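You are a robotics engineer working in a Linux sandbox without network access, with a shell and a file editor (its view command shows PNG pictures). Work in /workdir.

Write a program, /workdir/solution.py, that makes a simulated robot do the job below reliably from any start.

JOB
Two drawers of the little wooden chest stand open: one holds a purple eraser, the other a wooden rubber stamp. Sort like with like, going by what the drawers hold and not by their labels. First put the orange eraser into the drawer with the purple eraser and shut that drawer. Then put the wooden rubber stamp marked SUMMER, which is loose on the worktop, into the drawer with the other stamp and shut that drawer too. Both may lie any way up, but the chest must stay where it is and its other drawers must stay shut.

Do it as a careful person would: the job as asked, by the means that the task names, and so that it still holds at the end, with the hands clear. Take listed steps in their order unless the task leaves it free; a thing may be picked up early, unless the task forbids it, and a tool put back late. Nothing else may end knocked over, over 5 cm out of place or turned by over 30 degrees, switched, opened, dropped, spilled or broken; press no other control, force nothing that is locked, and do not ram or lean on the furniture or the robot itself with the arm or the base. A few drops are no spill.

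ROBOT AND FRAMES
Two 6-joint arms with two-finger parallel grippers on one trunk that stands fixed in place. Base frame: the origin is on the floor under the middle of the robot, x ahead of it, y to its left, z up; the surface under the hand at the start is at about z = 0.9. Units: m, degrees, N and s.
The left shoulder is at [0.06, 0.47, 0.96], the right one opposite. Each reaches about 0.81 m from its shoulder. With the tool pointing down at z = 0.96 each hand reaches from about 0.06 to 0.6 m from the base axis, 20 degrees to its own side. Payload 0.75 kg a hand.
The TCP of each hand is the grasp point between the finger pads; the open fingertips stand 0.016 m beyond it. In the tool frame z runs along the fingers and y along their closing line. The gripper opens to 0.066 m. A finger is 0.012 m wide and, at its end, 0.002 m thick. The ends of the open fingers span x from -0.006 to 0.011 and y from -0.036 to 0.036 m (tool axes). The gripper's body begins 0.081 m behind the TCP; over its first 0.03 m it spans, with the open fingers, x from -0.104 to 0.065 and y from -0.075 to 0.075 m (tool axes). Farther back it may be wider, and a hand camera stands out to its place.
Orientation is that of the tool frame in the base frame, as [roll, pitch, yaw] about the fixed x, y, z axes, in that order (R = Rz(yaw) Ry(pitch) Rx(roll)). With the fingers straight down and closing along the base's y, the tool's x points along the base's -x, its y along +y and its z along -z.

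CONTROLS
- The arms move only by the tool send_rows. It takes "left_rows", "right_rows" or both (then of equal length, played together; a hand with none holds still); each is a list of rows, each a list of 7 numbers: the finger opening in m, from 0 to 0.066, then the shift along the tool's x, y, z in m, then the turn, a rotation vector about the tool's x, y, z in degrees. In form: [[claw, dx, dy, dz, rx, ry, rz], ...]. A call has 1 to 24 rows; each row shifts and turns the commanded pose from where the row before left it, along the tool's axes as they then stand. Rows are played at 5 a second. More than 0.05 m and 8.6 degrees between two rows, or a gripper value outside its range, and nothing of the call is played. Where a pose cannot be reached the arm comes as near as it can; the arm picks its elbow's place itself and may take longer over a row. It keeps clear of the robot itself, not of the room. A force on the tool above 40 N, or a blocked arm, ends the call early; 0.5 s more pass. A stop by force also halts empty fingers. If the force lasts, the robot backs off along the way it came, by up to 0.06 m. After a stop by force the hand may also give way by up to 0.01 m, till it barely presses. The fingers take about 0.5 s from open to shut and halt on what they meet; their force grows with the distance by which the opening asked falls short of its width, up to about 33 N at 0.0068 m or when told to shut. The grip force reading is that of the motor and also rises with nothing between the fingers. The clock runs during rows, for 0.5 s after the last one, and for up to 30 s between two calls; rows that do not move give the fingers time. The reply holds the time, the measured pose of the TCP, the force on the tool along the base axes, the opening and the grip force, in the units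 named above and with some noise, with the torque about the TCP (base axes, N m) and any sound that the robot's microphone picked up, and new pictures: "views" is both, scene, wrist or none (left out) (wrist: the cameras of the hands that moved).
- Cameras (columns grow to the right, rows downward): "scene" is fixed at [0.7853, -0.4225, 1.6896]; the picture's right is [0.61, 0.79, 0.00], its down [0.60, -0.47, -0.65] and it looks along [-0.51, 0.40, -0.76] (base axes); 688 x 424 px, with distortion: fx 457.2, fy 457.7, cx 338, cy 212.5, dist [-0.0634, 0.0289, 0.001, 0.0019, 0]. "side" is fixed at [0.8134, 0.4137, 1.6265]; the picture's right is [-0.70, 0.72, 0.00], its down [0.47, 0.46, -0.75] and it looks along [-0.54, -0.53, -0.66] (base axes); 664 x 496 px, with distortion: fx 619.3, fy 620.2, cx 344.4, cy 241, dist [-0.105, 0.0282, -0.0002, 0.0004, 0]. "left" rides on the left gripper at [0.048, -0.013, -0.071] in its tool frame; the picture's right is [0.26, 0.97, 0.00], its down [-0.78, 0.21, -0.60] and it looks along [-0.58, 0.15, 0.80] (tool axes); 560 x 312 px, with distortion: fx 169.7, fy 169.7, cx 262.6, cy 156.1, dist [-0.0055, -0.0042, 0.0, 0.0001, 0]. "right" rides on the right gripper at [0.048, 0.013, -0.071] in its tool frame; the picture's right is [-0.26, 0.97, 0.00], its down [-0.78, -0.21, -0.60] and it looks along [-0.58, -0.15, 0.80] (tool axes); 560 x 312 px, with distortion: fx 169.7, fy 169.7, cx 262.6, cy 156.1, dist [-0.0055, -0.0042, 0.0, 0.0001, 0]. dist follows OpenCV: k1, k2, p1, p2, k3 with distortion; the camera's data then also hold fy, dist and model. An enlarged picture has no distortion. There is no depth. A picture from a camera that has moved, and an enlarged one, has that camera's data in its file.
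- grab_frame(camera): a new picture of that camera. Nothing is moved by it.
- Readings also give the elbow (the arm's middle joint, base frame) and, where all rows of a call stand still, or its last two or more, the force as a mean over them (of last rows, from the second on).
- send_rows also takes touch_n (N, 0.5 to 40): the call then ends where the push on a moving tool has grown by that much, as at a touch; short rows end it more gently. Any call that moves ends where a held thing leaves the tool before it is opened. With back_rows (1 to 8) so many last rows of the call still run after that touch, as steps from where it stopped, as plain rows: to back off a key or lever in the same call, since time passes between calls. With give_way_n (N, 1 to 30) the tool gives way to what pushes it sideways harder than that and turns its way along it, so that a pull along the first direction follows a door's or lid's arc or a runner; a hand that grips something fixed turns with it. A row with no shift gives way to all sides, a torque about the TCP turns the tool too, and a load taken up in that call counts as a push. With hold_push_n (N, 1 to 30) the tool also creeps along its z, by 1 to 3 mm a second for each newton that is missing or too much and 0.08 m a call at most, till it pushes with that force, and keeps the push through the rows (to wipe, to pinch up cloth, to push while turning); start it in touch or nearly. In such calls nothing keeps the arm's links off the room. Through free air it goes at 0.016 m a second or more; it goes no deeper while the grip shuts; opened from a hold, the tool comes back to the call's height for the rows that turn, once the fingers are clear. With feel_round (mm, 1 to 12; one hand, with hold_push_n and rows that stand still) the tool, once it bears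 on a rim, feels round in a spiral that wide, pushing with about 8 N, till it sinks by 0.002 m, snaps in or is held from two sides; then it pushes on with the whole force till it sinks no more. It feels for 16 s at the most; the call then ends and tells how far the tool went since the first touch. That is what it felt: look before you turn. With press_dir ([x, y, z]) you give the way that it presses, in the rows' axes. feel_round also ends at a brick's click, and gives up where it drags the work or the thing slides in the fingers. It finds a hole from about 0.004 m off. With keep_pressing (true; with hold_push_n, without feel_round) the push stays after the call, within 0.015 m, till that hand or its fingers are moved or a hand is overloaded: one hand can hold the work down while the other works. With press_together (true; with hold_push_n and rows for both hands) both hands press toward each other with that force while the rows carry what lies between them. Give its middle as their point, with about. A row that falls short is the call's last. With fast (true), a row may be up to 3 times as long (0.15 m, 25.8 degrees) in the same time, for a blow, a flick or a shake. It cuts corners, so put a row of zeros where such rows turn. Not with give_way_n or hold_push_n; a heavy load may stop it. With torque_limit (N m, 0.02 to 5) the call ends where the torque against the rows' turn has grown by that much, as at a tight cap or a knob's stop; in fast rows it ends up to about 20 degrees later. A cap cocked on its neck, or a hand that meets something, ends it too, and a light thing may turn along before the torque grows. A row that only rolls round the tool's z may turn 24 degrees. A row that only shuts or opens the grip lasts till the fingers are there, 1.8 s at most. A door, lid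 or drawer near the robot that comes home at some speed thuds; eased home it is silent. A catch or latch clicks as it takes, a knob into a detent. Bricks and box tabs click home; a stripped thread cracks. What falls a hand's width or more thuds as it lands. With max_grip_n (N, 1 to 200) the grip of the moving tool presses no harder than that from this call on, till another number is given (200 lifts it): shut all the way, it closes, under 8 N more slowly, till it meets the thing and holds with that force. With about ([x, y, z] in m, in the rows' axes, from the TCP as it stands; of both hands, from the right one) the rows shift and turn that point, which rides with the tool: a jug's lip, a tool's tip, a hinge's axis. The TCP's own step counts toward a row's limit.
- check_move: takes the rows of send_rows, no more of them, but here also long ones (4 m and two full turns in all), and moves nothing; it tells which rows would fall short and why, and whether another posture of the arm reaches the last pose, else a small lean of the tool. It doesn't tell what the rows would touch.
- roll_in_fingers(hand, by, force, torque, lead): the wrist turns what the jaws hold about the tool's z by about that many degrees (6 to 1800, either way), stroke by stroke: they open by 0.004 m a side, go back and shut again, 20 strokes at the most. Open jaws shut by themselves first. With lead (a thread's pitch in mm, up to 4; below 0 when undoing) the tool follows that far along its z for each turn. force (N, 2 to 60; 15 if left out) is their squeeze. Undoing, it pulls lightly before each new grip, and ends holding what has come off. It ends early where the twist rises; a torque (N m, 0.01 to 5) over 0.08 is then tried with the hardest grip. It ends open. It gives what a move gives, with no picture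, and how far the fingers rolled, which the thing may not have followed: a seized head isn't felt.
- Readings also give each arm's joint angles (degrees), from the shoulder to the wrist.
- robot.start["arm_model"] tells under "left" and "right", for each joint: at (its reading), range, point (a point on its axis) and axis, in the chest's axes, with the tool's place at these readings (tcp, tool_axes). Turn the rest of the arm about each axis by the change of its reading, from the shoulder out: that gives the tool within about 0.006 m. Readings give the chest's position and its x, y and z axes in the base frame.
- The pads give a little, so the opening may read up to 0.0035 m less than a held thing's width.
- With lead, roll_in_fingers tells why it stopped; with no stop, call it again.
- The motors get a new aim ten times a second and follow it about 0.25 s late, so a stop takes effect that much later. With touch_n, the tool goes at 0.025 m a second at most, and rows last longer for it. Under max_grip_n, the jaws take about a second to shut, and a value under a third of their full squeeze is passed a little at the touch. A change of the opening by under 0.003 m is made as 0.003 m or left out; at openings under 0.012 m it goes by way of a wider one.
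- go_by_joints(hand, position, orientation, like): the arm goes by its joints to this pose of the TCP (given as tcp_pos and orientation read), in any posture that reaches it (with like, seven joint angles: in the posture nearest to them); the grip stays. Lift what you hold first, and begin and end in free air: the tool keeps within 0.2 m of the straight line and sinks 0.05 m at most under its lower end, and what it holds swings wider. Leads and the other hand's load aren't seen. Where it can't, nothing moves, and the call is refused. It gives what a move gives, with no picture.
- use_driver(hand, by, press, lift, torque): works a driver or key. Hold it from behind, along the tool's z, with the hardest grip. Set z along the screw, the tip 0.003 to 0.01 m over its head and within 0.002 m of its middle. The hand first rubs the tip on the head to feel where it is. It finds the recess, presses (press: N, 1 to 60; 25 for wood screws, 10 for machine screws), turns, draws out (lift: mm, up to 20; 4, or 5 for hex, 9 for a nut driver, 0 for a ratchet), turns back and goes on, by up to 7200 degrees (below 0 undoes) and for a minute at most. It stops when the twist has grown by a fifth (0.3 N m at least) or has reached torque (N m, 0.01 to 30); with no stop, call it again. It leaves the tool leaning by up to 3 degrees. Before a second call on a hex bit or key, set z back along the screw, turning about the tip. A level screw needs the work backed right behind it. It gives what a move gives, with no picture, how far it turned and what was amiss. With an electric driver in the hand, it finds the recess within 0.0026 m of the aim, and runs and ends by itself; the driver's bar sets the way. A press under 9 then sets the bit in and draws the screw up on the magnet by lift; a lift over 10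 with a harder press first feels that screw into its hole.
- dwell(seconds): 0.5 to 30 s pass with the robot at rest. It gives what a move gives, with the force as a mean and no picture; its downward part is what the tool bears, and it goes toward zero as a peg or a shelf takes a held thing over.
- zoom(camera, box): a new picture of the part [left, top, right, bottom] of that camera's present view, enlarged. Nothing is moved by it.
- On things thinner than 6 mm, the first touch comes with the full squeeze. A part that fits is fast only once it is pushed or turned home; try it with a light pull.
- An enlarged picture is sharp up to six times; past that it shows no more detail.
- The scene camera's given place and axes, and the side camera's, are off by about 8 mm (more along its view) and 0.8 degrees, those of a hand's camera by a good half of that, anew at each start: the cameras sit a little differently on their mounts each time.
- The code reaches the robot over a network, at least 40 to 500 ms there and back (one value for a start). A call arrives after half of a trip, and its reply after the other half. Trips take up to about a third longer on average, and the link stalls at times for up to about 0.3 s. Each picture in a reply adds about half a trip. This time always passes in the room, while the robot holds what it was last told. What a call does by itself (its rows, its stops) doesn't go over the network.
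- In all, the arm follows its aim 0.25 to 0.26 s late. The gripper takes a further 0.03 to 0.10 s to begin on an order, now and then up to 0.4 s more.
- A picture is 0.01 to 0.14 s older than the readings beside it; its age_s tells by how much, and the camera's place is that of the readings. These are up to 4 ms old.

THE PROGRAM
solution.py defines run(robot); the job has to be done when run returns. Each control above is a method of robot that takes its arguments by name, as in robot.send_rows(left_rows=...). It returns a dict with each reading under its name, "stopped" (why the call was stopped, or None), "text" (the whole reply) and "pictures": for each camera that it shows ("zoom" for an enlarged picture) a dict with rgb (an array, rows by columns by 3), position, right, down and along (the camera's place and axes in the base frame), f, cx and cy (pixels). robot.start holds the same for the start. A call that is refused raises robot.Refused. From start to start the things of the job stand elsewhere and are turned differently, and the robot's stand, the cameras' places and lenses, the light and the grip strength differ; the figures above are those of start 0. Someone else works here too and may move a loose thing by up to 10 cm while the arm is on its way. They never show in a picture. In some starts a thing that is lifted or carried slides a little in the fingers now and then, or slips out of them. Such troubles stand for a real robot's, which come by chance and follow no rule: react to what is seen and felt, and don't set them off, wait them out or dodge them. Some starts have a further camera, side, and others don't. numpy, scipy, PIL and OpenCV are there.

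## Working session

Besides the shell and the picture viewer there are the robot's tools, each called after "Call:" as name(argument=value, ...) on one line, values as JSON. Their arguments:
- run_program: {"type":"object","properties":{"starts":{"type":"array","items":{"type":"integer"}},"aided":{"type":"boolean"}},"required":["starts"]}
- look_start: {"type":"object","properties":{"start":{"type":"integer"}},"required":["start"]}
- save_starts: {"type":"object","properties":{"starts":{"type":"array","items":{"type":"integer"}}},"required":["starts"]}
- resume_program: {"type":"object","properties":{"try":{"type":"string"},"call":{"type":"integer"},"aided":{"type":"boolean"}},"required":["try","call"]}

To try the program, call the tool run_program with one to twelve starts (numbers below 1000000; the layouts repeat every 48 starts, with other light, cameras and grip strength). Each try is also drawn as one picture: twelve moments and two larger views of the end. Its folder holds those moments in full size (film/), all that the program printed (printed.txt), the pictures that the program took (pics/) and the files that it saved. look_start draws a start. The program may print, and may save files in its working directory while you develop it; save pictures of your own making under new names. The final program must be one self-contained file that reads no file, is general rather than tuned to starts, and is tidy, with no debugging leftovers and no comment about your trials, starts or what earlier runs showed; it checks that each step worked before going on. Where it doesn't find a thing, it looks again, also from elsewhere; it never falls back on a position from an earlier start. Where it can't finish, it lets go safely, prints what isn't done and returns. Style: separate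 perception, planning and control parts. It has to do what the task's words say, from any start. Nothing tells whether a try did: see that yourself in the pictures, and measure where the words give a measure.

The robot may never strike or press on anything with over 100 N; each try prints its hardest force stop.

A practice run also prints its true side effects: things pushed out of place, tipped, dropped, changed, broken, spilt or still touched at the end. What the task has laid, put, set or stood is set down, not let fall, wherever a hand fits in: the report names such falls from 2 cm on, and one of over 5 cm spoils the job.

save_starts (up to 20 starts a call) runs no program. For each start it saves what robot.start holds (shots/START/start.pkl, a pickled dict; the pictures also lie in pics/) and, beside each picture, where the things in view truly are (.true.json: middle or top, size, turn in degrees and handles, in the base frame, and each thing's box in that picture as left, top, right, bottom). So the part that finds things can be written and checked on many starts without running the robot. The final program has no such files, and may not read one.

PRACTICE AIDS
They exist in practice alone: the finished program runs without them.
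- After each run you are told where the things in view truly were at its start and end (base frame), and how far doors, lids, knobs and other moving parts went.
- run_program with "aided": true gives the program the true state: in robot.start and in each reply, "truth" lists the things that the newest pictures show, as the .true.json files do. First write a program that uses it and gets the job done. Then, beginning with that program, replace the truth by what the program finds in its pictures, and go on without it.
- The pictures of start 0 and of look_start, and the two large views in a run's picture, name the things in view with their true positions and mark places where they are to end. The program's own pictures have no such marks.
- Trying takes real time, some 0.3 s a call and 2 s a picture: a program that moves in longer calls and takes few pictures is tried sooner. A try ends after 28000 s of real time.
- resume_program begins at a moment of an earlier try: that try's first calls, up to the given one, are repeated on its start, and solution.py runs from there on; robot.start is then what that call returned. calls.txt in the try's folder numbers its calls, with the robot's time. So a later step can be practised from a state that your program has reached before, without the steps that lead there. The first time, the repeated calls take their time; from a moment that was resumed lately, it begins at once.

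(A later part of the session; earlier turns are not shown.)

View /tmp/m.png

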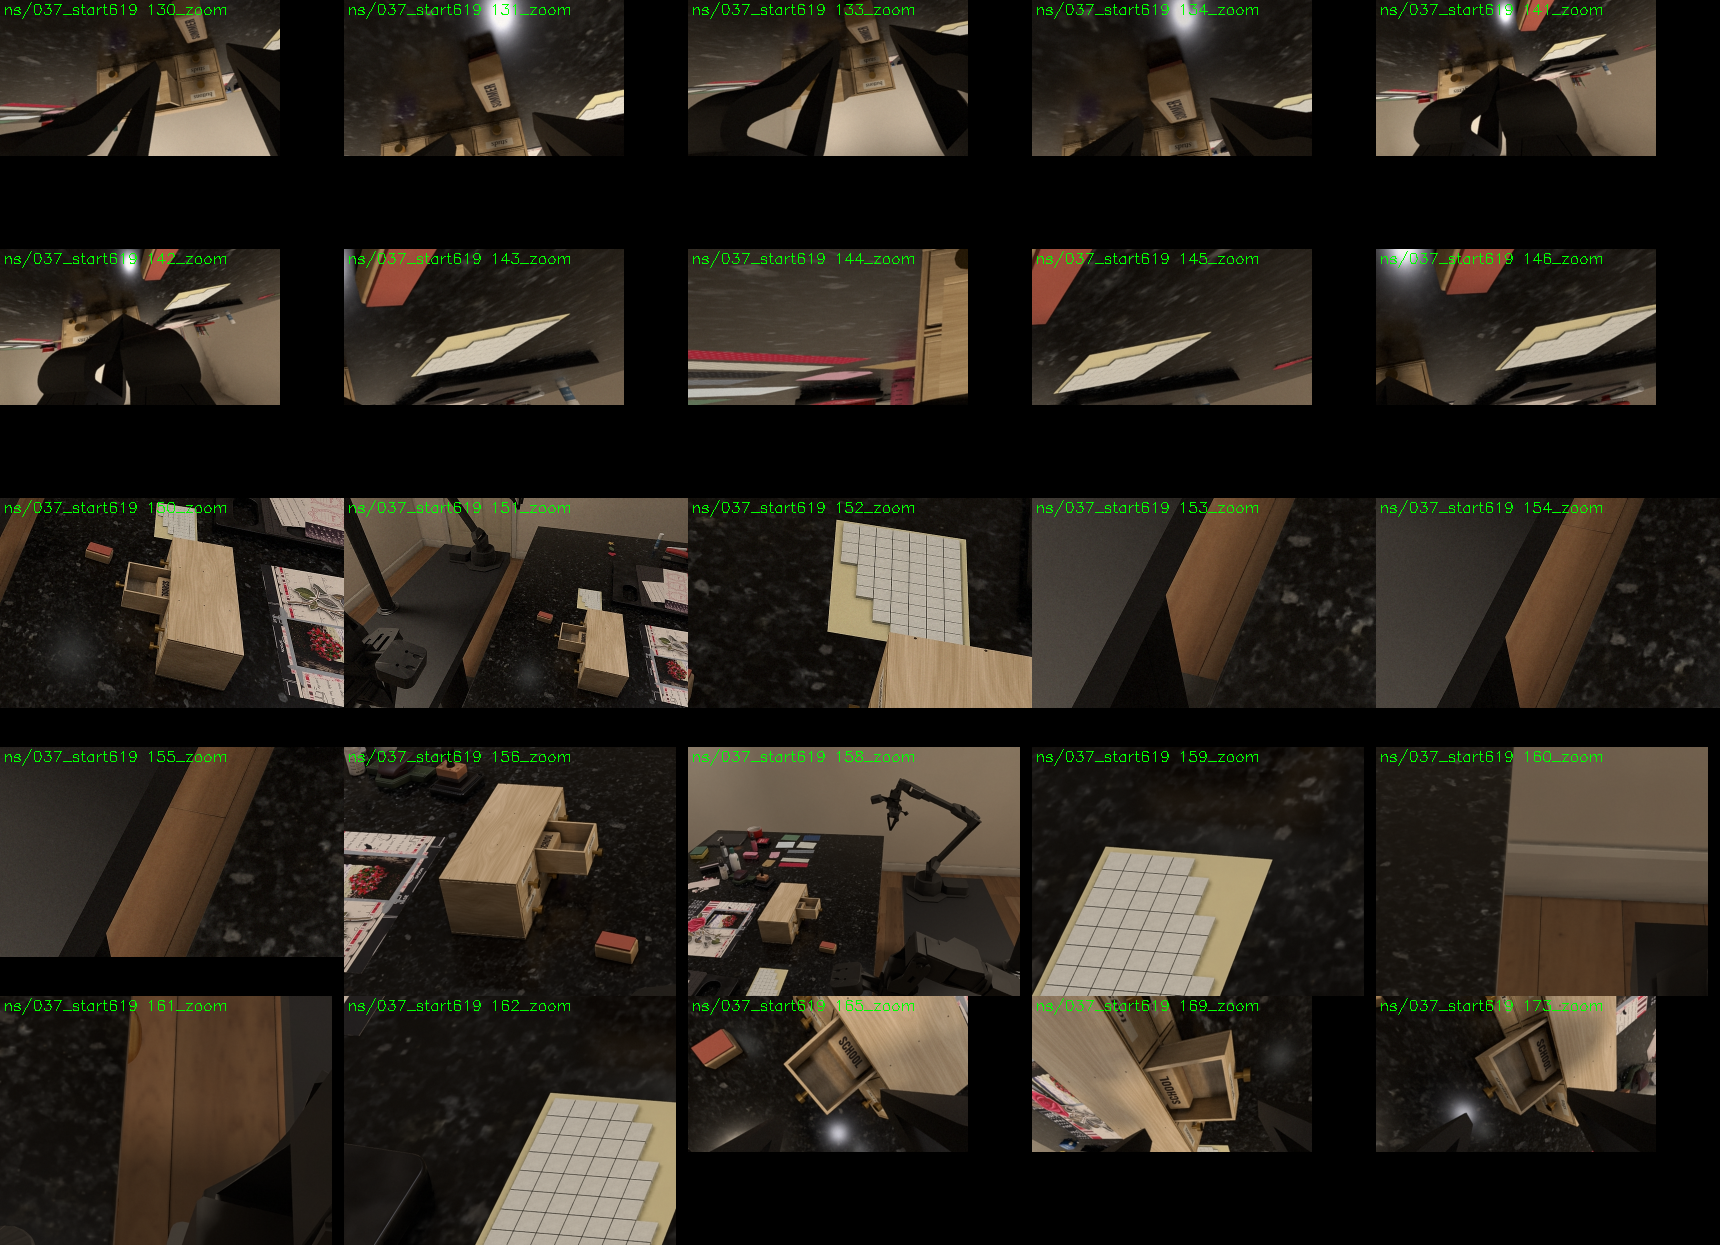

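View /tmp/m2.png

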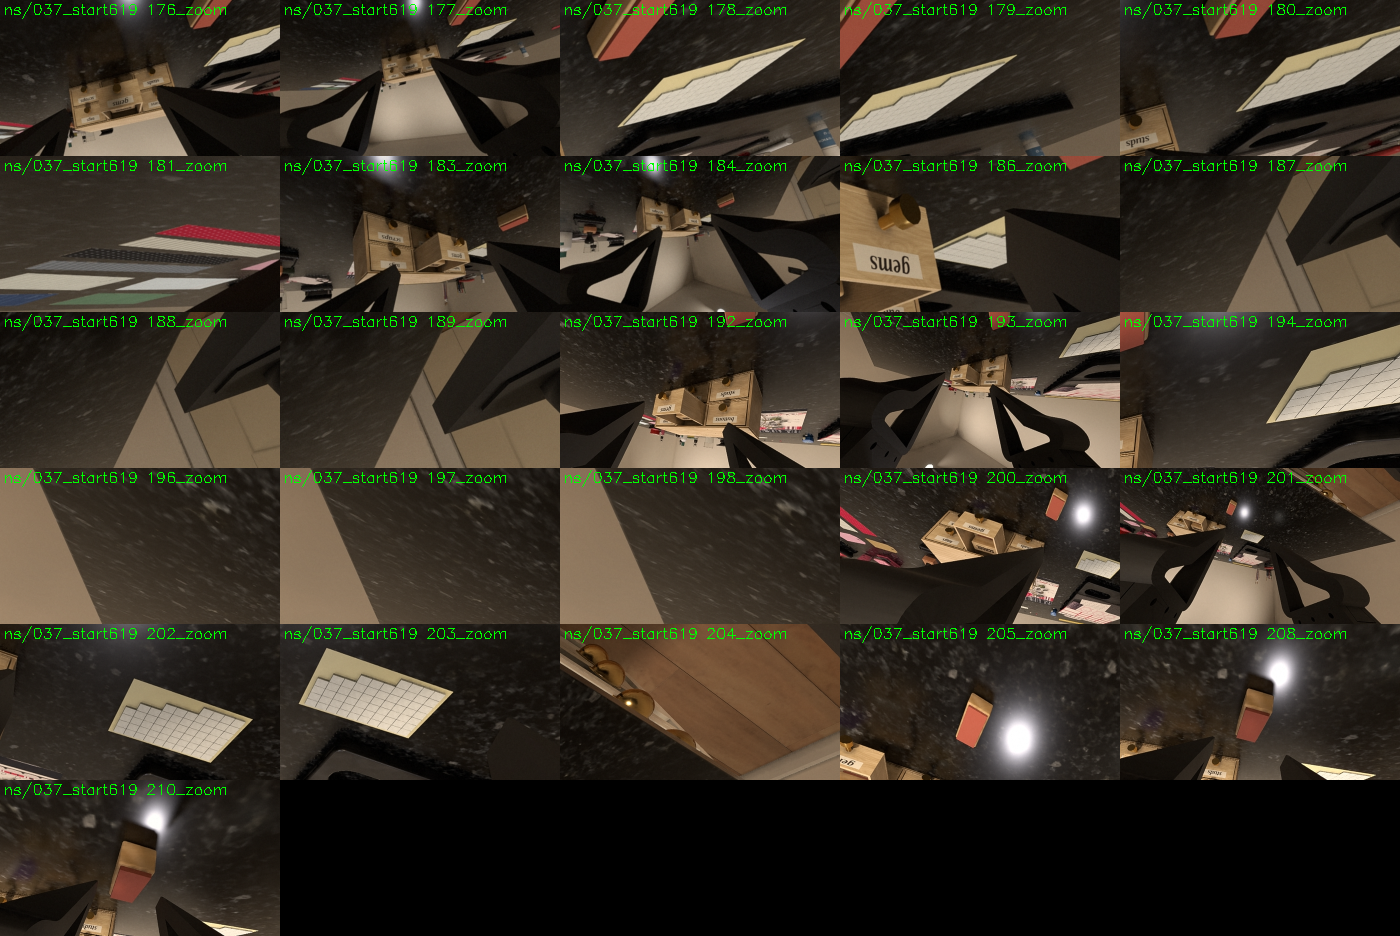

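```bash
cd /workdir && cat parts/20_models.py; sed -n 1,140p parts/30_fit.py
```

```text
# =============================================================================
# Models: the shapes of the chest, the things and the hand
# =============================================================================

class Shape:
    """Solid boxes and the straight edges that show on them.

    An edge is (start, end, lit) or (start, end, lit, radius). lit points from the edge into the
    brighter face, and is zero where that isn't known. A rounded edge is given by its axis, with lit
    pointing into the body; it shows only in the outline.
    A mark is (quality, start, end, across): a border on a face, with more of a quality (see View) one step across it
    than one step back.
    """

    def __init__(self, boxes, edges, step, marks=()):
        self.boxes = np.array(boxes, float).reshape(-1, 2, 3)
        self.marks = [(quality, np.linspace(start, end, 16)[:, None] + np.outer([0.5, 1, 1.5, -0.5, -1, -1.5], across))
                      for quality, start, end, across in marks]
        rows = []
        for start, end, lit, *radius in edges:
            span = np.subtract(end, start)
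            count = max(2, int(np.linalg.norm(span) / step))
            rows += [[*(start + span * (k + 0.5) / count), *unit(span), *unit(lit), sum(radius)] for k in range(count)]
        self.points, self.tangents, self.lit, self.radii = np.split(np.array(rows), [3, 6, 9], axis=1)

    def seen_from(self, eye):
        """The edge points that show from this place, with their tangents and lit sides."""
        outward = unit(np.cross(self.tangents, self.points - eye))
        outward *= -np.sign((outward * self.lit).sum(1, keepdims=True))
        points = self.points + self.radii * outward
        lit = np.where(self.radii > 0, -outward, self.lit)
        keep = ray_depth(eye, points - eye, shrunk(self.boxes, 0.2 * MM)) > 1
        keep &= (lit * self.lit).sum(1) >= 0.7 * (self.radii[:, 0] > 0)
        return points[keep], self.tangents[keep], lit[keep]


def rounded_edges(box, radius):
    """The twelve edges of a box with rounded edges."""
    core = shrunk(box, radius)
    corners = box_corners(core)
    return [(a, b, np.sign(core.mean(0) - a) * (a == b), radius)
            for i, a in enumerate(corners) for b in corners[:i] if (a == b).sum() == 2]


def box_edges(box):
    """The twelve edges of a box whose top is its brightest face."""
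    (x0, y0, z0), (x1, y1, z1) = box
    ring = [(x0, y0), (x1, y0), (x1, y1), (x0, y1)]
    edges = []
    for a, b in zip(ring, ring[1:] + ring[:1]):
        inward = unit([a[1] - b[1], b[0] - a[0], 0])
        edges += [((*a, z1), (*b, z1), inward), ((*a, z0), (*b, z0), UP), ((*a, z0), (*a, z1), (0, 0, 0))]
    return edges


def rectangle_marks(quality, half_x, half_y, z, across):
    """The four borders of a level rectangle, given in mm, that has more of a quality inside."""
    ring = np.array([(-half_x, -half_y, z), (half_x, -half_y, z), (half_x, half_y, z), (-half_x, half_y, z)]) * MM
    return [(quality, 0.9 * a + 0.1 * b, 0.1 * a + 0.9 * b, across * MM * np.cross(UP, unit(b - a)))
            for a, b in zip(ring, np.roll(ring, -1, 0))]


class Chest:
    """The chest. Its frame lies mid-front at its foot, with x into it and z up."""

    BODY = np.array([[0, -120, 0], [110, 120, 104]]) * MM
    COLUMNS = np.array([-78.67, 0.0, 78.67]) * MM      # the drawers' middles along y
    HALF, WALL, TRAVEL, LENGTH = 36 * MM, 3 * MM, 75 * MM, 102 * MM
    BOTTOM, FLOOR, RIM, CEILING = 55 * MM, 58 * MM, 98 * MM, 100 * MM
    SHUT, KNOB_OPENING = 1 * MM, 34 * MM               # how far a shut drawer may stand out; the fingers round a knob
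    LABEL_HALF, LABEL_Z = 22 * MM, np.array([82, 94]) * MM
    ROW_PITCH, KNOB_Z, KNOB_RADIUS, KNOB_LENGTH = 50 * MM, 70 * MM, 7 * MM, 17 * MM

    def __init__(self, frame, out):
        self.frame = frame
        self.out = list(out)                           # how far each top drawer stands out

    def with_out(self, column, out):
        return Chest(self.frame, self.out[:column] + [out] + self.out[column + 1:])

    def corners(self, margin=0.0, column=None):
        """The corners of the whole chest, or of a top drawer when open, in the base frame."""
        box = np.array([(-self.TRAVEL, *self.BODY[0, 1:]), self.BODY[1]])
        if column is not None:
            box = self.with_out(column, self.TRAVEL).drawer_box(column)
        return carry(self.frame, box_corners(shrunk(box, -margin)))

    def drawer_box(self, column):
        """The part of a top drawer that stands out."""
        y = self.COLUMNS[column]
        return np.array([(-self.out[column], y - self.HALF, self.BOTTOM), (0, y + self.HALF, self.RIM)])

    def drawer_boards(self, column):
        y, front = self.COLUMNS[column], -self.out[column]
        back, inner = front + self.LENGTH, self.HALF - self.WALL
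        return [((front, y - self.HALF, self.BOTTOM), (front + self.WALL, y + self.HALF, self.RIM)),
                ((front, y - self.HALF, self.BOTTOM), (back, y - inner, self.RIM)),
                ((front, y + inner, self.BOTTOM), (back, y + self.HALF, self.RIM)),
                ((front, y - self.HALF, self.BOTTOM), (back, y + self.HALF, self.FLOOR))]

    def knob_box(self, column, top_row=True):
        y, r = self.COLUMNS[column], self.KNOB_RADIUS
        front, z = (-self.out[column], self.KNOB_Z) if top_row else (0, self.KNOB_Z - self.ROW_PITCH)
        return (front - self.KNOB_LENGTH, y - r, z - r), (front, y + r, z + r)

    def drawer_edges(self, column):
        y, front = self.COLUMNS[column], -self.out[column]
        if self.out[column] < 4 * MM:
            return self.front_edges(y, front, 0)
        w, i, behind, rim, low = self.HALF, self.HALF - self.WALL, front + self.WALL, self.RIM, self.BOTTOM
        edges = [((front, y - w, rim), (front, y + w, rim), (1, 0, 0)),
                 ((behind, y - i, rim), (behind, y + i, rim), (-1, 0, 0)),
                 ((front, y - w, low), (front, y + w, low), UP)]
        for s in (-1, 1):
            edges += [((front, y + s * w, rim), (0, y + s * w, rim), (0, -s, 0)),
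                      ((behind, y + s * i, rim), (0, y + s * i, rim), (0, s, 0)),
                      ((front, y + s * w, low), (0, y + s * w, low), UP),
                      ((front, y + s * w, low), (front, y + s * w, rim), (0, 0, 0))]
        return edges

    def front_edges(self, y, x, drop):
        w, low, top = self.HALF, self.BOTTOM - drop, self.RIM - drop
        return [((x, y - w, top), (x, y + w, top), -UP), ((x, y - w, low), (x, y + w, low), UP),
                ((x, y - w, low), (x, y - w, top), (0, 1, 0)), ((x, y + w, low), (x, y + w, top), (0, -1, 0))]

    def solids(self, hollow=False):
        """Its boxes. Hollow, its body is the top board alone."""
        boxes = [np.array([(*self.BODY[0, :2], self.CEILING), self.BODY[1]]) if hollow else self.BODY]
        for column in range(3):
            boxes += [self.knob_box(column), self.knob_box(column, top_row=False)]
            if self.out[column] > 1 * MM:
                boxes += self.drawer_boards(column)
        return boxes

    def holds(self, column, points):
        """Whether these points lie inside a top drawer, low enough for it to shut."""
        x, y, z = carry(inverse(self.frame), points).T
        inside = x.min() > -self.out[column] - MM and np.abs(y - self.COLUMNS[column]).max() < self.HALF + MM
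        return inside and self.BOTTOM - MM < z.min() and z.max() < self.CEILING - MM

    def shape(self):
        edges = box_edges(self.BODY)
        for column, y in enumerate(self.COLUMNS):
            edges += self.drawer_edges(column) + self.front_edges(y, 0, self.ROW_PITCH)
        return Shape(self.solids(), edges, 5 * MM)


class Thing:
    """A small block. Its frame lies in its middle, with x along its length."""

    ROUNDING = 2 * MM

    def __init__(self, name, half, shape, rolls, coloured, colour):
        self.name, self.half, self.shape = name, np.array(half) * MM, shape
        self.rests = [turn("x", roll) for roll in rolls]               # the ways in which it can lie
        self.coloured, self.colour = np.array(coloured) * MM, colour   # the part that it is known by
        self.symmetric = self.coloured[:, 0].mean() == 0               # whether its two ends look alike
        self.is_stout = self.half[0] < 3 * self.half.min()             # whether it may stay on end after a fall
        self.corners = box_corners(self.box())

    def box(self, margin=0.0):
        return shrunk([-self.half, self.half], -margin)

    def resting(self, turned):
        """This turn of it, raised so that it just touches the height zero."""
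        return shift(z=-carry(turned, self.corners)[:, 2].min()) @ turned

    def uprights(self, frame):
        """The turns about its length that bring its y near to level and its z not far below."""
        rolls = turn("x", np.arange(4) * 90)
        _, y, z = (frame @ rolls)[:, 2, :3].T
        return rolls[(np.abs(y) < 0.75) & (z > -0.5)]


def eraser_shape(colour):
    sleeve = np.array([[-29.8, -11.1, -6], [8.3, 11.1, 6]]) * MM
    rubber = np.array([[-31, -11, -5.9], [31, 11, 5.9]]) * MM
    bare = np.array([[7, -11, -5.9], [31, 11, 5.9]]) * MM
    edges = [(start, end, (0, 0, 0)) for start, end, _ in box_edges(sleeve)]
    edges += [edge for edge in rounded_edges(bare, 2 * MM) if max(edge[0][0], edge[1][0]) > 20 * MM]
    edges += [edge for edge in rounded_edges(rubber, 2 * MM) if max(edge[0][0], edge[1][0]) < 0]
    lip = np.array([(8.3, -11.1, -6), (8.3, 11.1, -6), (8.3, 11.1, 6), (8.3, -11.1, 6)]) * MM
    marks = []
    for a, b in zip(lip, np.roll(lip, -1, 0)):
        marks += [(quality, 0.8 * a + 0.2 * b, 0.2 * a + 0.8 * b, (-3 * MM, 0, 0)) for quality in ("glow", "ink")]
        for p, q in ((a, b), (b, a)):
            marks.append(("glow", p - (4 * MM, 0, 0), p - (34 * MM, 0, 0), 2.5 * MM * unit(q - p)))
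    if colour == "purple":
        middle = sleeve.mean(0)
        marks = [(colour, a + middle, b + middle, across) for _, a, b, across in rectangle_marks(colour, 19, 11, 6, 2)]
    return Shape([sleeve, shrunk(rubber, 0.6 * MM)], edges, 1.7 * MM, marks)


def stamp_shape():
    wood = np.array([[-27, -14, -8.8], [27, 14, 13]]) * MM
    rubber = np.array([[-25, -12, -13], [25, 12, -8.8]]) * MM
    label = np.array([[-22.75, -9.9, 0], [22.75, 9.9, 13]]) * MM
    text = rectangle_marks("ink", 18.8, 5.5, 13, 1.7)
    edges = rounded_edges(wood, 2.5 * MM) + box_edges(label)[::6] + [(a, b, -across) for _, a, b, across in text[1::2]]
    sole = rectangle_marks("red", 25, 12, -13, 2.5)
    band = [("red", start, end, -1.8 * MM * UP) for _, start, end, _ in rectangle_marks("red", 25, 12, -8.8, 0)]
    return Shape([shrunk(wood, 0.75 * MM), rubber], edges, 1.7 * MM, text + sole + band)


SLEEVE, BLOCK = [[-29, -10, -5], [8, 10, 5]], [[-26, -13, -8], [26, 13, 12]]
ORANGE_ERASER = Thing("orange eraser", (31, 11, 6), eraser_shape("orange"), (0, 90), SLEEVE, "orange")
PURPLE_ERASER = Thing("purple eraser", (31, 11, 6), eraser_shape("purple"), (0,), SLEEVE, "purple")
LOOSE_STAMP = Thing("SUMMER stamp", (27, 14, 13), stamp_shape(), (0, 90, 180, 270), BLOCK, "wood")
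OTHER_STAMP = Thing("other stamp", (27, 14, 13), stamp_shape(), (0,), BLOCK, "wood")


class Gripper:
    """The hand's shape in the tool frame."""

    OPEN, TIP, EYE = 0.066, np.array([3.3, 0, 16]) * MM, np.array([48, 0, -71]) * MM
    BODY = np.array([[[-35, -76, -112], [28, 76, -81]], [[-104, -25, -145], [-60, 25, -95]],
                     [[-121, -25, -145], [-104, 25, -112]], [[33, -26, -92], [65, 26, -65]],
                     [[-30, -30, -215], [30, 30, -112]]]) * MM

    @staticmethod
    def section(opening, side, back):
        """The corners of a finger's cross-section this many mm from its tip: inner then outer, for low then high x."""
        x = (-1.6 - 0.362 * min(back, 70), 8.2 + 0.196 * back if back < 56 else 31)
        y = (0.099 * back, 1.7 + min(0.449 * back, 28))
        return np.array([(a * MM, side * (opening / 2 + b * MM), Gripper.TIP[2] - back * MM) for a in x for b in y])

    @staticmethod
    def hulls(opening):
        return [np.concatenate([Gripper.section(opening, side, back) for back in part])
                for side in (-1, 1) for part in ((0, 55), (55, 62, 85))]

    @staticmethod
    def finger_points(opening):
        backs = [*range(0, 48, 4), 50, 56, 64, 74, 86]
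        return np.concatenate([Gripper.section(opening, side, back) for side in (-1, 1) for back in backs])

    @staticmethod
    def outline(opening):
        """The fingers' edges as the hand's own camera sees them against something bright."""
        edges = []
        for side in (-1, 1):
            tip, near, far = (Gripper.section(opening, side, back) for back in (0, 40, 50))
            edges += [(tip[3], near[3], (0, side, 0)), (tip[0], far[0], (-1, 0, 0)),
                      (tip[0], tip[2], (0, -side, 0)), (tip[2], tip[3], (1, 0, 0))]
        return Shape([], edges, 1 * MM)


# =============================================================================
# Perception: fitting a shape's edges to a picture
# =============================================================================

class View:
    """An undistorted picture and the pose that its camera is believed to have."""

    BINS = 24                                          # directions of an edge, from dark to bright

    def __init__(self, picture, frame=None):
        self.rgb = np.asarray(picture["rgb"], np.float32)
        self.smooth = cv2.GaussianBlur(self.rgb, (0, 0), 0.6)
        self.f, self.centre = picture["f"], np.array([picture["cx"], picture["cy"]]) - 0.5
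        self.size = np.array(self.rgb.shape[1::-1])
        self.frame = camera_frame(picture) if frame is None else frame
        self.blocked = np.zeros(self.rgb.shape[:2], np.uint8)
        light = 16 * np.sqrt(self.rgb.mean(2))
        warmth = np.clip(128 + 1.2 * (self.rgb[..., 0] - self.rgb[..., 2]) - 100, 0, 255)
        self.channels = cv2.GaussianBlur(np.dstack([light, warmth]), (0, 0), 0.7)
        self._lines, self._qualities = None, {}

    def pixels(self, points):
        """Where points given in the camera's frame show."""
        return self.centre + self.f * points[..., :2] / np.maximum(points[..., 2:], 1e-3)

    def project(self, points):
        return self.pixels(carry(inverse(self.frame), points))

    def rays(self, pixels):
        """The lines of sight through pixels, in the camera's frame."""
        flat = (np.asarray(pixels, float) - self.centre) / self.f
        return np.concatenate([flat, np.ones_like(flat[..., :1])], -1)

    def index(self, pixels):
        whole = np.clip(np.rint(pixels), 0, self.size - 1).astype(int)
        return whole[..., 1], whole[..., 0]

    def free(self, pixels, border=3):
        inside = np.all((pixels >= border) & (pixels < self.size - border), -1)
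        return inside & (self.blocked[self.index(pixels)] == 0)

    def outline(self, points):
        """The convex outline of points given in the camera's frame."""
        pixels = np.clip(self.pixels(np.c_[points[:, :2], np.maximum(points[:, 2], 5 * MM)]), -2e4, 2e4)
        return cv2.convexHull(np.rint(pixels).astype(np.int32))

    def block(self, points, margin):
        """Leaves out what lies behind the hull of these points (camera's frame), and a margin round it."""
        hull = self.outline(points)
        cv2.fillConvexPoly(self.blocked, hull, 1)
        cv2.polylines(self.blocked, [hull], True, 1, max(1, int(2 * margin * self.f)))

    def behind(self, frame, boxes):
        """A test of points in the camera's frame: whether these boxes, given in a frame, hide them."""
        local = inverse(frame) @ self.frame
        return lambda points: ray_depth(local[:3, 3], carry(local, points) - local[:3, 3], boxes) < 1

    def between_pixels(self, picture, pixels):
        """A one-channel picture's values at these places."""
        return map_coordinates(picture, [pixels[..., 1], pixels[..., 0]], order=1, mode="nearest")

    def warmth(self):
        red, _, blue = np.moveaxis(self.smooth, 2, 0)
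        return (red - blue) / (red + blue + 10)

    def likeness(self, colour):
        """How much each pixel looks like "wood", "red", "orange" or "purple", from 0 to 1."""
        red, green, blue = np.moveaxis(self.smooth, 2, 0)
        warmth, hue = self.warmth(), (green - blue) / np.maximum(red - blue, 1)
        if colour == "wood":
            return (ramp(warmth, 0.04, 0.1) * ramp(warmth, 0.55, 0.42) * ramp(red, 60, 100)
                    * ramp(hue, 0.25, 0.4) * ramp(hue, 1.3, 1.1))
        if colour == "red":
            return ramp((red - green) / (red + green + 10), 0.1, 0.22) * ramp(hue, 0.4, 0.25) * ramp(hue, -0.6, -0.3)
        if colour == "orange":
            glare = ramp(red, 235, 253)
            return (ramp(warmth + 0.18 * glare, 0.26, 0.4) * ramp(red, 70, 110)
                    * ramp(hue, 0.1, 0.2) * ramp(hue - 0.1 * glare, 0.68, 0.55))
        return (ramp((blue - green) / (blue + green + 10), 0.06, 0.16) * ramp(blue, 15, 30)
                * ramp((red - green) / (red + green + 10), 0, 0.08) * ramp(warmth, 0.3, 0.2))

    def quality(self, name):
        """A measure for each pixel that rises by one or more from plain wood or rubber to "ink", "glow" or a colour."""
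        if name not in self._qualities:
            if name == "ink":
                self._qualities[name] = -np.log(self.smooth[..., 2] + 5) / 0.3
            elif name == "glow":
                self._qualities[name] = np.log(np.maximum(self.smooth[..., 0] - self.smooth[..., 2], 0) + 15) / 0.3
            else:
                self._qualities[name] = 1.8 * self.likeness(name)
        return self._qualities[name]

    def lines(self):
        """The straight edges, as (normal, offset); and by direction and pixel the nearest one and its distance."""
        if self._lines is None:
            detector = cv2.createLineSegmentDetector()
            found = [detector.detect(np.clip(c, 0, 255).astype(np.uint8))[0] for c in np.moveaxis(self.channels, 2, 0)]
            ends = np.concatenate([np.zeros((0, 2, 2))] + [s.reshape(-1, 2, 2) for s in found if s is not None])
            ends = ends[np.linalg.norm(ends[:, 1] - ends[:, 0], axis=1) > 9]
            along = unit(ends[:, 1] - ends[:, 0])
            normals = np.c_[along[:, 1], -along[:, 0]]
            angles = np.arctan2(normals[:, 1], normals[:, 0])
            nearest = np.zeros((self.BINS,) + self.blocked.shape, np.int16)
            distance = np.full(nearest.shape, 1e3, np.float32)
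            for k in range(self.BINS):
                drawn = np.zeros(self.blocked.shape, np.int32)
                for i in np.flatnonzero(np.cos(angles - 2 * np.pi * k / self.BINS) > np.cos(15 * DEG)):
                    cv2.line(drawn, *(tuple(int(round(v)) for v in end) for end in ends[i]), int(i) + 1)
                drawn[self.blocked > 0] = 0
                if drawn.any():
                    distance[k], labels = cv2.distanceTransformWithLabels(
                        (drawn == 0).astype(np.uint8), cv2.DIST_L2, 5, labelType=cv2.DIST_LABEL_PIXEL)
                    nearest[k] = drawn[drawn > 0][labels - 1]
            lines = np.r_[[[1.0, 0, 0]], np.c_[normals, (normals * ends[:, 0]).sum(1)]]
            self._lines = lines, nearest, distance
        return self._lines


def camera_frame(picture):
    axes = np.column_stack([picture["right"], picture["down"], picture["along"]])
    return pose(picture["position"], Rotation.from_matrix(axes).as_matrix())


class Fit:
    """A shape's pose in a camera's frame, and how well the picture bears it out."""

    def __init__(self, frame, share=0.0, count=0, marks=0.0, spread=np.eye(6), surprise=np.inf):
        self.frame, self.spread = frame, spread
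        self.share, self.count = share, count          # of the edge points in view, those that were found
        self.marks = marks                             # near 1 if the marks show, 0.5 if hidden, near 0 if missing
        self.surprise = surprise                       # how far it lies from the guess, in spreads
        self.merit = share * np.sqrt(count) * (0.5 + marks)


class Fitter:
    """Finds a shape's pose in the camera's frame near a guess, within the given freedom.

    hidden tells which points something else hides. On a dark ground, the shape is the bright side of its outline.
    """
```

```bash
cd /workdir && cat parts/35_cameras.py; cat dev/load.py; cat dev/t2.py; ls dev sets | head -120
```

```text
# =============================================================================
# Perception: cameras that learn where they truly are
# =============================================================================

class Camera:
    """A camera with a believed pose (frame), the covariance of its error (spread) and that error's twists."""

    def __init__(self, robot, name):
        self.robot, self.name, self.lens = robot, name, robot.start["pictures"][name]

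    def zoom(self, box):
        return self.robot.zoom(camera=self.name, box=[int(round(v)) for v in box])["pictures"]["zoom"]

    def look(self, points=None):
        """A new picture: the whole view, or the part that shows these points."""
        size = np.array(self.lens["rgb"].shape[1::-1])
        centre = half = size / 2
        if points is not None:
            seen = carry(inverse(self.frame), points)
            pixels = [self.lens["cx"], self.lens["cy"]] + self.lens["f"] * seen[:, :2] / np.maximum(seen[:, 2:], 0.02)
            low, high = np.clip([pixels.min(0), pixels.max(0)], 0, size)
            half = size / 2 * np.clip(((high - low) / size).max(), 1 / 6, 1)
            centre = np.clip((low + high) / 2, half, size - half)
        return View(self.zoom([*(centre - half), *(centre + half)]), self.frame)

    def fitter(self, view, shape, frame, loose, hidden=None):
        """A fitter for a shape near this pose, which may be off in the loose ways (see freedom), as may the camera."""
        ways = np.c_[self.twists() @ np.linalg.cholesky(self.spread), freedom(pose(frame[:3, 3]), *loose)]
        into_view = inverse(self.frame)
        return Fitter(view, shape, into_view @ frame, twist_map(into_view) @ ways, hidden)

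    def learn(self, view, fit, frame, loose):
        """Shares out what a fit shows between the camera's error and the shape's pose; gives that pose."""
        count = len(self.spread)
        prior, total = block_diag(self.spread, np.eye(6)), np.zeros(count + 6)
        for _ in range(4):
            slope = np.c_[-self.twists(), freedom(pose(frame[:3, 3]), *loose)]
            gain = prior @ slope.T @ np.linalg.inv(slope @ prior @ slope.T)
            change = gain @ (twist_between(frame, self.frame @ fit.frame) + slope @ total) - total
            self.adjust(change[:count])
            frame, total = twisted(frame, slope[:, count:] @ change[count:]), total + change
        left = gain @ twist_map(self.frame)
        self.spread = (prior - gain @ slope @ prior + left @ fit.spread @ left.T)[:count, :count] + self.DRIFT
        view.frame = self.frame
        return frame


class FixedCamera(Camera):
    DRIFT = np.diag([0.05 * DEG] * 3 + [0.5 * MM] * 3) ** 2

    def __init__(self, robot, name):
        super().__init__(robot, name)
        self.frame = camera_frame(self.lens)
        self.spread = np.diag([0.8 * DEG] * 3 + [8 * MM, 8 * MM, 14 * MM]) ** 2

    def twists(self):
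        return twist_map(self.frame)

    def adjust(self, change):
        self.frame = twisted(self.frame, self.twists() @ change)


class HandCamera(Camera):
    """Its error is that of the arm's readings, which changes with the posture."""

    DRIFT = np.diag([0.15 * DEG] * 6 + [0.4 * MM] * 3) ** 2
    FLEX = np.diag([0.6, 1, 1.2, 1.2, 1.5, 1.5, 0, 0, 0]) ** 2 * DEG ** 2      # for each radian of travel

    def __init__(self, robot, arm):
        super().__init__(robot, arm.hand)
        self.arm, self.last_joints = arm, arm.joints
        self.mount = inverse(arm.tool) @ camera_frame(self.lens)
        self.spread = np.diag([1.2 * DEG] + [2.2 * DEG] * 5 + [6 * MM, 6 * MM, 2 * MM]) ** 2

    @property
    def frame(self):
        return self.arm.tool @ self.mount

    def twists(self):
        return self.arm.kinematics.twists(self.arm.joints)

    def adjust(self, change):
        self.arm.kinematics.error += change

    def look(self, points=None):
        self.spread = self.spread + self.FLEX * min(np.linalg.norm(self.arm.joints - self.last_joints), 1.5) ** 2
        self.last_joints = self.arm.joints
        view = super().look(points)
        for hull in Gripper.hulls(self.arm.width):
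            view.block(carry(inverse(self.mount), hull), 0.012)
        return view

    def find_mount(self):
        """Finds its place on the hand from the outline of the open fingers; tells whether that worked."""
        width, height = self.lens["rgb"].shape[1::-1]
        left, top = self.lens["cx"] - width / 4, self.lens["cy"] - height * 0.28
        picture = self.zoom([left, top, left + width / 2, top + height / 2])
        light = picture["rgb"].mean(2, keepdims=True)
        stencil = np.clip(100 + 10 * (light - 0.42 * np.percentile(light, 70)), 30, 200).repeat(3, 2)
        shape, ways = Gripper.outline(self.arm.width), freedom(np.eye(4), [0.7] * 3, [7] * 3)
        rough = Fitter(View(dict(picture, rgb=stencil)), shape, inverse(self.mount), ways).best(400)
        fit = Fitter(View(picture), shape, rough.frame, ways).refine(np.zeros(6))
        if fit.share > 0.7:
            self.mount = inverse(fit.frame)
        return fit.share > 0.7


import glob,sys,pickle,time,json
sys.path.insert(0,'/workdir/dev')
from mont import mont
for _f in sorted(glob.glob('/workdir/parts/*.py')): exec(compile(open(_f).read(),_f,'exec'))
np.set_printoptions(suppress=True,linewidth=170)
def toolof(r,h): return pose(r[h+'_tcp_pos'],Rotation.from_euler('xyz',r[h+'_orientation'],degrees=True).as_matrix())
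def draw(view,fitter,frame,sc=1,col=(0,0,255),im=None):
    if im is None:
        im=view.rgb[...,::-1].astype(np.uint8).copy();im[view.blocked>0]=im[view.blocked>0]//2+np.array([40,0,0],np.uint8)
        im=cv2.resize(im,None,fx=sc,fy=sc,interpolation=cv2.INTER_CUBIC)
    P,N,K=fitter.samples(frame)
    if len(P):
        U=view.pixels(carry(frame,P));o,s=fitter.edges_near(U,N,K,2)
        for u,a,b in zip(U,o,s):cv2.circle(im,tuple(int(v) for v in np.rint((u+.5)*sc-.5)),1,(0,200,0) if b and abs(a)<1 else col,-1)
    return im
__name__='x'
exec(open('/workdir/dev/colstat.py').read())
def truth(s):
    T={}
    for c in('scene','side','left','right'):
        for t in json.load(open(f'shots/{s}/pics/000_{c}.true.json'))['things']:
            if 'centre' in t and not(t['name']=='eraser' and t['centre'][2]>.93):T[t['name']]=t
    return T
for s in range(48):
    st=pickle.load(open(f'shots/{s}/start.pkl','rb'));T=truth(s);g=T['gems drawer']['centre'];C=np.array([g[0]+.027,g[1]]);line=f'{s:2d}'
    for c in('scene','side'):
        v=View(und(st['pictures'][c]));t=time.time();cs=chest_candidates(v)
        e=[np.linalg.norm(k.frame[:2,3]-C) for k in cs];ok=[i for i,x in enumerate(e) if x<.045]
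        line+=f' | {c} chest '+(f'#{ok[0]} {e[ok[0]]*1000:3.0f} {heading(cs[ok[0]].frame):3.0f} {"" if cs[ok[0]].out[2]==0 else "CFG"}' if ok else 'MISS     ')
        ch=cs[ok[0]] if ok else Chest(shift(*C,.9),[.075,.075,0])
        for th,n in((ORANGE_ERASER,'eraser'),(LOOSE_STAMP,'summer stamp')):
            cs=thing_candidates(v,th,ch,((.15,.75),(-.85,.85)),.9);e=[np.linalg.norm(k[:2,3]-T[n]['centre'][:2]) for _,k in cs];ok=[i for i,x in enumerate(e) if x<.045]
            line+=f' {n[0]} '+(f'#{ok[0]} {cs[ok[0]][0]:.2f} {(heading(cs[ok[0]][1])-T[n]["yaw"]+90)%180-90:3.0f}' if ok else 'MISS       ')+f'/{max([k[0] for i,k in enumerate(cs) if i not in ok]+[0]):.2f}'
    print(line,f'{time.time()-t:.1f}')
dev:
base.py
bends.py
build.sh
calf.py
calib.py
calo.py
colstat.py
cov.py
dims.py
dump.py
dump2.py
dump_rel.py
ed.py
edge.py
feas.py
final_v1.py
final_v2.py
final_v3.py
final_v4.py
lagdata.py
lagfit.py
load.py
mont.py
moves.py
parts_v1
parts_v4
plot.py
rect.py
replay.py
smoke.py
stiff.py
stops.py
summ.py
summ2.py
t1.py
t10.py
t11.py
t12.py
t13.py
t14.py
t2.py
t3.py
t4.py
t5.py
t6.py
t7.py
t8.py
t9.py
t_rel.py
wrap.py
x_ctl.py
x_drag.py
x_ends.py
x_push.py
x_shut.py
x_stand.py

sets:
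drawer_out_015_start17_12_0.pkl
drawer_out_015_start17_12_1.pkl
drawer_out_015_start17_12_2.pkl
drawer_out_015_start17_36_0.pkl
drawer_out_015_start17_63_1.pkl
drawer_out_015_start28_12_0.pkl
drawer_out_015_start28_12_1.pkl
drawer_out_015_start28_12_2.pkl
drawer_out_015_start28_37_0.pkl
drawer_out_015_start28_62_1.pkl
drawer_out_015_start3_12_0.pkl
drawer_out_015_start3_12_1.pkl
drawer_out_015_start3_12_2.pkl
drawer_out_015_start3_40_0.pkl
drawer_out_015_start3_71_1.pkl
drawer_out_015_start63_12_0.pkl
drawer_out_015_start63_12_1.pkl
drawer_out_015_start63_12_2.pkl
drawer_out_015_start63_34_0.pkl
drawer_out_015_start63_60_1.pkl
drawer_out_016_start48_129_1.pkl
drawer_out_016_start48_12_0.pkl
drawer_out_016_start48_12_1.pkl
drawer_out_016_start48_12_2.pkl
drawer_out_016_start48_72_0.pkl
drawer_out_016_start50_12_0.pkl
drawer_out_016_start50_12_1.pkl
drawer_out_016_start50_12_2.pkl
drawer_out_016_start50_69_0.pkl
drawer_out_016_start58_12_0.pkl
drawer_out_016_start58_12_1.pkl
drawer_out_016_start58_12_2.pkl
drawer_out_016_start58_72_0.pkl
drawer_out_016_start58_76_0.pkl
drawer_out_016_start58_89_0.pkl
drawer_out_016_start58_93_0.pkl
drawer_out_017_start49_12_0.pkl
drawer_out_017_start49_12_1.pkl
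drawer_out_017_start49_12_2.pkl
drawer_out_017_start51_12_0.pkl
drawer_out_017_start51_12_1.pkl
drawer_out_017_start51_12_2.pkl
drawer_out_017_start52_12_0.pkl
drawer_out_017_start52_12_1.pkl
drawer_out_017_start52_12_2.pkl
drawer_out_017_start52_159_1.pkl
drawer_out_017_start52_90_0.pkl
drawer_out_017_start53_12_0.pkl
drawer_out_017_start53_12_1.pkl
drawer_out_017_start53_12_2.pkl
drawer_out_017_start53_73_0.pkl
drawer_out_017_start56_12_0.pkl
drawer_out_017_start56_12_1.pkl
drawer_out_017_start56_12_2.pkl
drawer_out_017_start56_145_1.pkl
drawer_out_017_start56_75_0.pkl
drawer_out_017_start62_12_0.pkl
drawer_out_017_start62_12_1.pkl
drawer_out_017_start62_12_2.pkl
drawer_out_017_start65_116_0.pkl
drawer_out_017_start65_12_0.pkl
```

```bash
cd /workdir && grep -n "\.colour\b\|APRON\|WORKTOP" parts/*.py; cat dev/colstat.py | head -30; cat dev/ed.py; cat runs/037_start619/pics/151_zoom.json; cat dev/x_stand.py; grep -l "left the tool" runs/*/printed.txt
```

```text
parts/20_models.py:156:        self.coloured, self.colour = np.array(coloured) * MM, colour   # the part that it is known by
parts/40_search.py:72:    likeness = cv2.morphologyEx(view.likeness(thing.colour), cv2.MORPH_CLOSE, np.ones((size, size)))
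parts/50_planning.py:6:APRON = 0.24                                           # how far before the chest the worktop is trusted to bear a thing
parts/50_planning.py:296:        return setting + more(x, frames) - crowding - 5 * np.abs(x[:, -2]) - 15 * shortfall(x[:, -3], 0.06 - APRON)
parts/50_planning.py:300:    value, x = maximise(score, bounds + [(0.015 - APRON, 0.125 - APRON), (-0.2, 0.2), (-180, 180)], 2000, 10)
parts/50_planning.py:336:        astray = shortfall((inverse(chest.frame) @ pose(way) @ frame)[:, 0, 3], -APRON) / MM
parts/70_job.py:87:    WORKTOP = (0.15, 0.72)
parts/70_job.py:253:        area = (self.WORKTOP, self.chest.frame[1, 3] + np.array([-reach, reach]))
exec(open('/workdir/dev/load.py').read())
import collections
def und(p):
    K=np.array([[p['f'],0,p['cx']-.5],[0,p['fy'],p['cy']-.5],[0,0,1]]);K2=K.copy();K2[1,1]=p['f']
    return dict(p,rgb=cv2.undistort(p['rgb'],K,p['dist'],None,K2))
if __name__=='__main__':
  R=collections.defaultdict(list)
  for s in range(48):
    st=pickle.load(open(f'shots/{s}/start.pkl','rb'))
    for c in('scene','side'):
        im=st['pictures'][c]['rgb'].astype(float);T=json.load(open(f'shots/{s}/pics/000_{c}.true.json'))
        if s==0 and c=='scene':print(str(T)[:600])
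        T=T if isinstance(T,list) else T['things']
        for t in T:
            k=t['name']+('_in' if t['name']=='eraser' and t['centre'][2]>.93 else '') if 'centre' in t else ''
            if k in('eraser','eraser_in','summer stamp','trim chest') and 'box' in t:
                l,u,r,b=[int(v) for v in t['box']];p=im[max(u,0):b,max(l,0):r].reshape(-1,3)
                if len(p)<20:continue
                key={'eraser':p[:,0]-p[:,2],'eraser_in':p[:,2]-p[:,1]}.get(k,p[:,0]+p[:,1]-p[:,2])
                n=max(3,int(len(p)*(.03 if k=='eraser_in' else .12)));R[k].append(np.median(p[np.argsort(-key)[:n]],0))
  for k,v in R.items():
    v=np.array(v);r,g,b=v.T;print(k,len(v))
    for n,x in(('V',v.max(1)),('warm',(r-b)/(r+b+10)),('hue',(g-b)/(r-b+1e-3)),('b-g',(b-g)/(b+g+10))):print('  ',n,np.round(np.percentile(x,[0,5,15,50,95,100]),2))
def sub(f,a,b):
    f='/workdir/parts/'+f;s=open(f).read();assert s.count(a)==1,(f,a,s.count(a));open(f,'w').write(s.replace(a,b))
def between(f,a,b,new):
    f='/workdir/parts/'+f;s=open(f).read();assert s.count(a)==1,(f,a,s.count(a));i=s.index(a);j=s.index(b,i+1) if b else len(s);open(f,'w').write(s[:i]+new+s[j:])
{"position": [0.4932, -0.6353, 1.5546], "right": [0.9736, 0.2281, 0.0], "down": [0.15, -0.6402, -0.7534], "along": [-0.1719, 0.7335, -0.6576], "f": 488.8, "cx": 339.8, "cy": 211.2, "age_s": 0.098}
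# ---- practice: set the stamp on end, drop the eraser into its drawer, exercise rare paths ----
_done={};_opi=Job.put_in
def _pi(self,resident):
    hold,arm=self.hold,self.hold.arm;k=_done.get(hold.thing,0);_done[hold.thing]=k+1
    if k==0 and hold.thing is ORANGE_ERASER:
        self.withdraw();self.set_down();raise Setback('set down for practice')
    if k==0:
        room=self.room()
        def poses(x):return self.chest.frame@shift(x[:,0],x[:,1],.027)@turn('z',x[:,2])@turn('y',90*np.sign(x[:,3]))
        def score(x):
            f=poses(x);t=f@hold.grip
            return hold.grasp.on_level(arm.kinematics,room,f,t)-shortfall(room.distance(f,hold.grasp.points),45)-30*room.clutter(f[:,:3,3]*[1,1,0]+[0,0,.9])
        v,x=maximise(score,[(-.22,-.11),(-.2,.2),(-180,180),(-1,1)]);_p('   STAND',v,x)
        self.set_down(poses(x[None])[0]);self.places.pop(hold.thing);self.park();raise Setback('stood on end for practice')
    return _opi(self,resident)
Job.put_in=_pi
_olar=Job.look_after_release
def _lar(self,thing,column):
    if thing is ORANGE_ERASER:self.places.pop(thing)
    else:_olar(self,thing,column)
Job.look_after_release=_lar
runs/017_start51/printed.txt
runs/018_start115/printed.txt
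runs/021_start146/printed.txt
runs/024_start243/printed.txt
runs/025_start333/printed.txt
runs/030_start379/printed.txt
runs/033_start486/printed.txt
runs/033_start491/printed.txt
runs/033_start518/printed.txt
runs/034_start538/printed.txt
runs/034_start555/printed.txt
runs/037_start562/printed.txt
runs/037_start619/printed.txt
```

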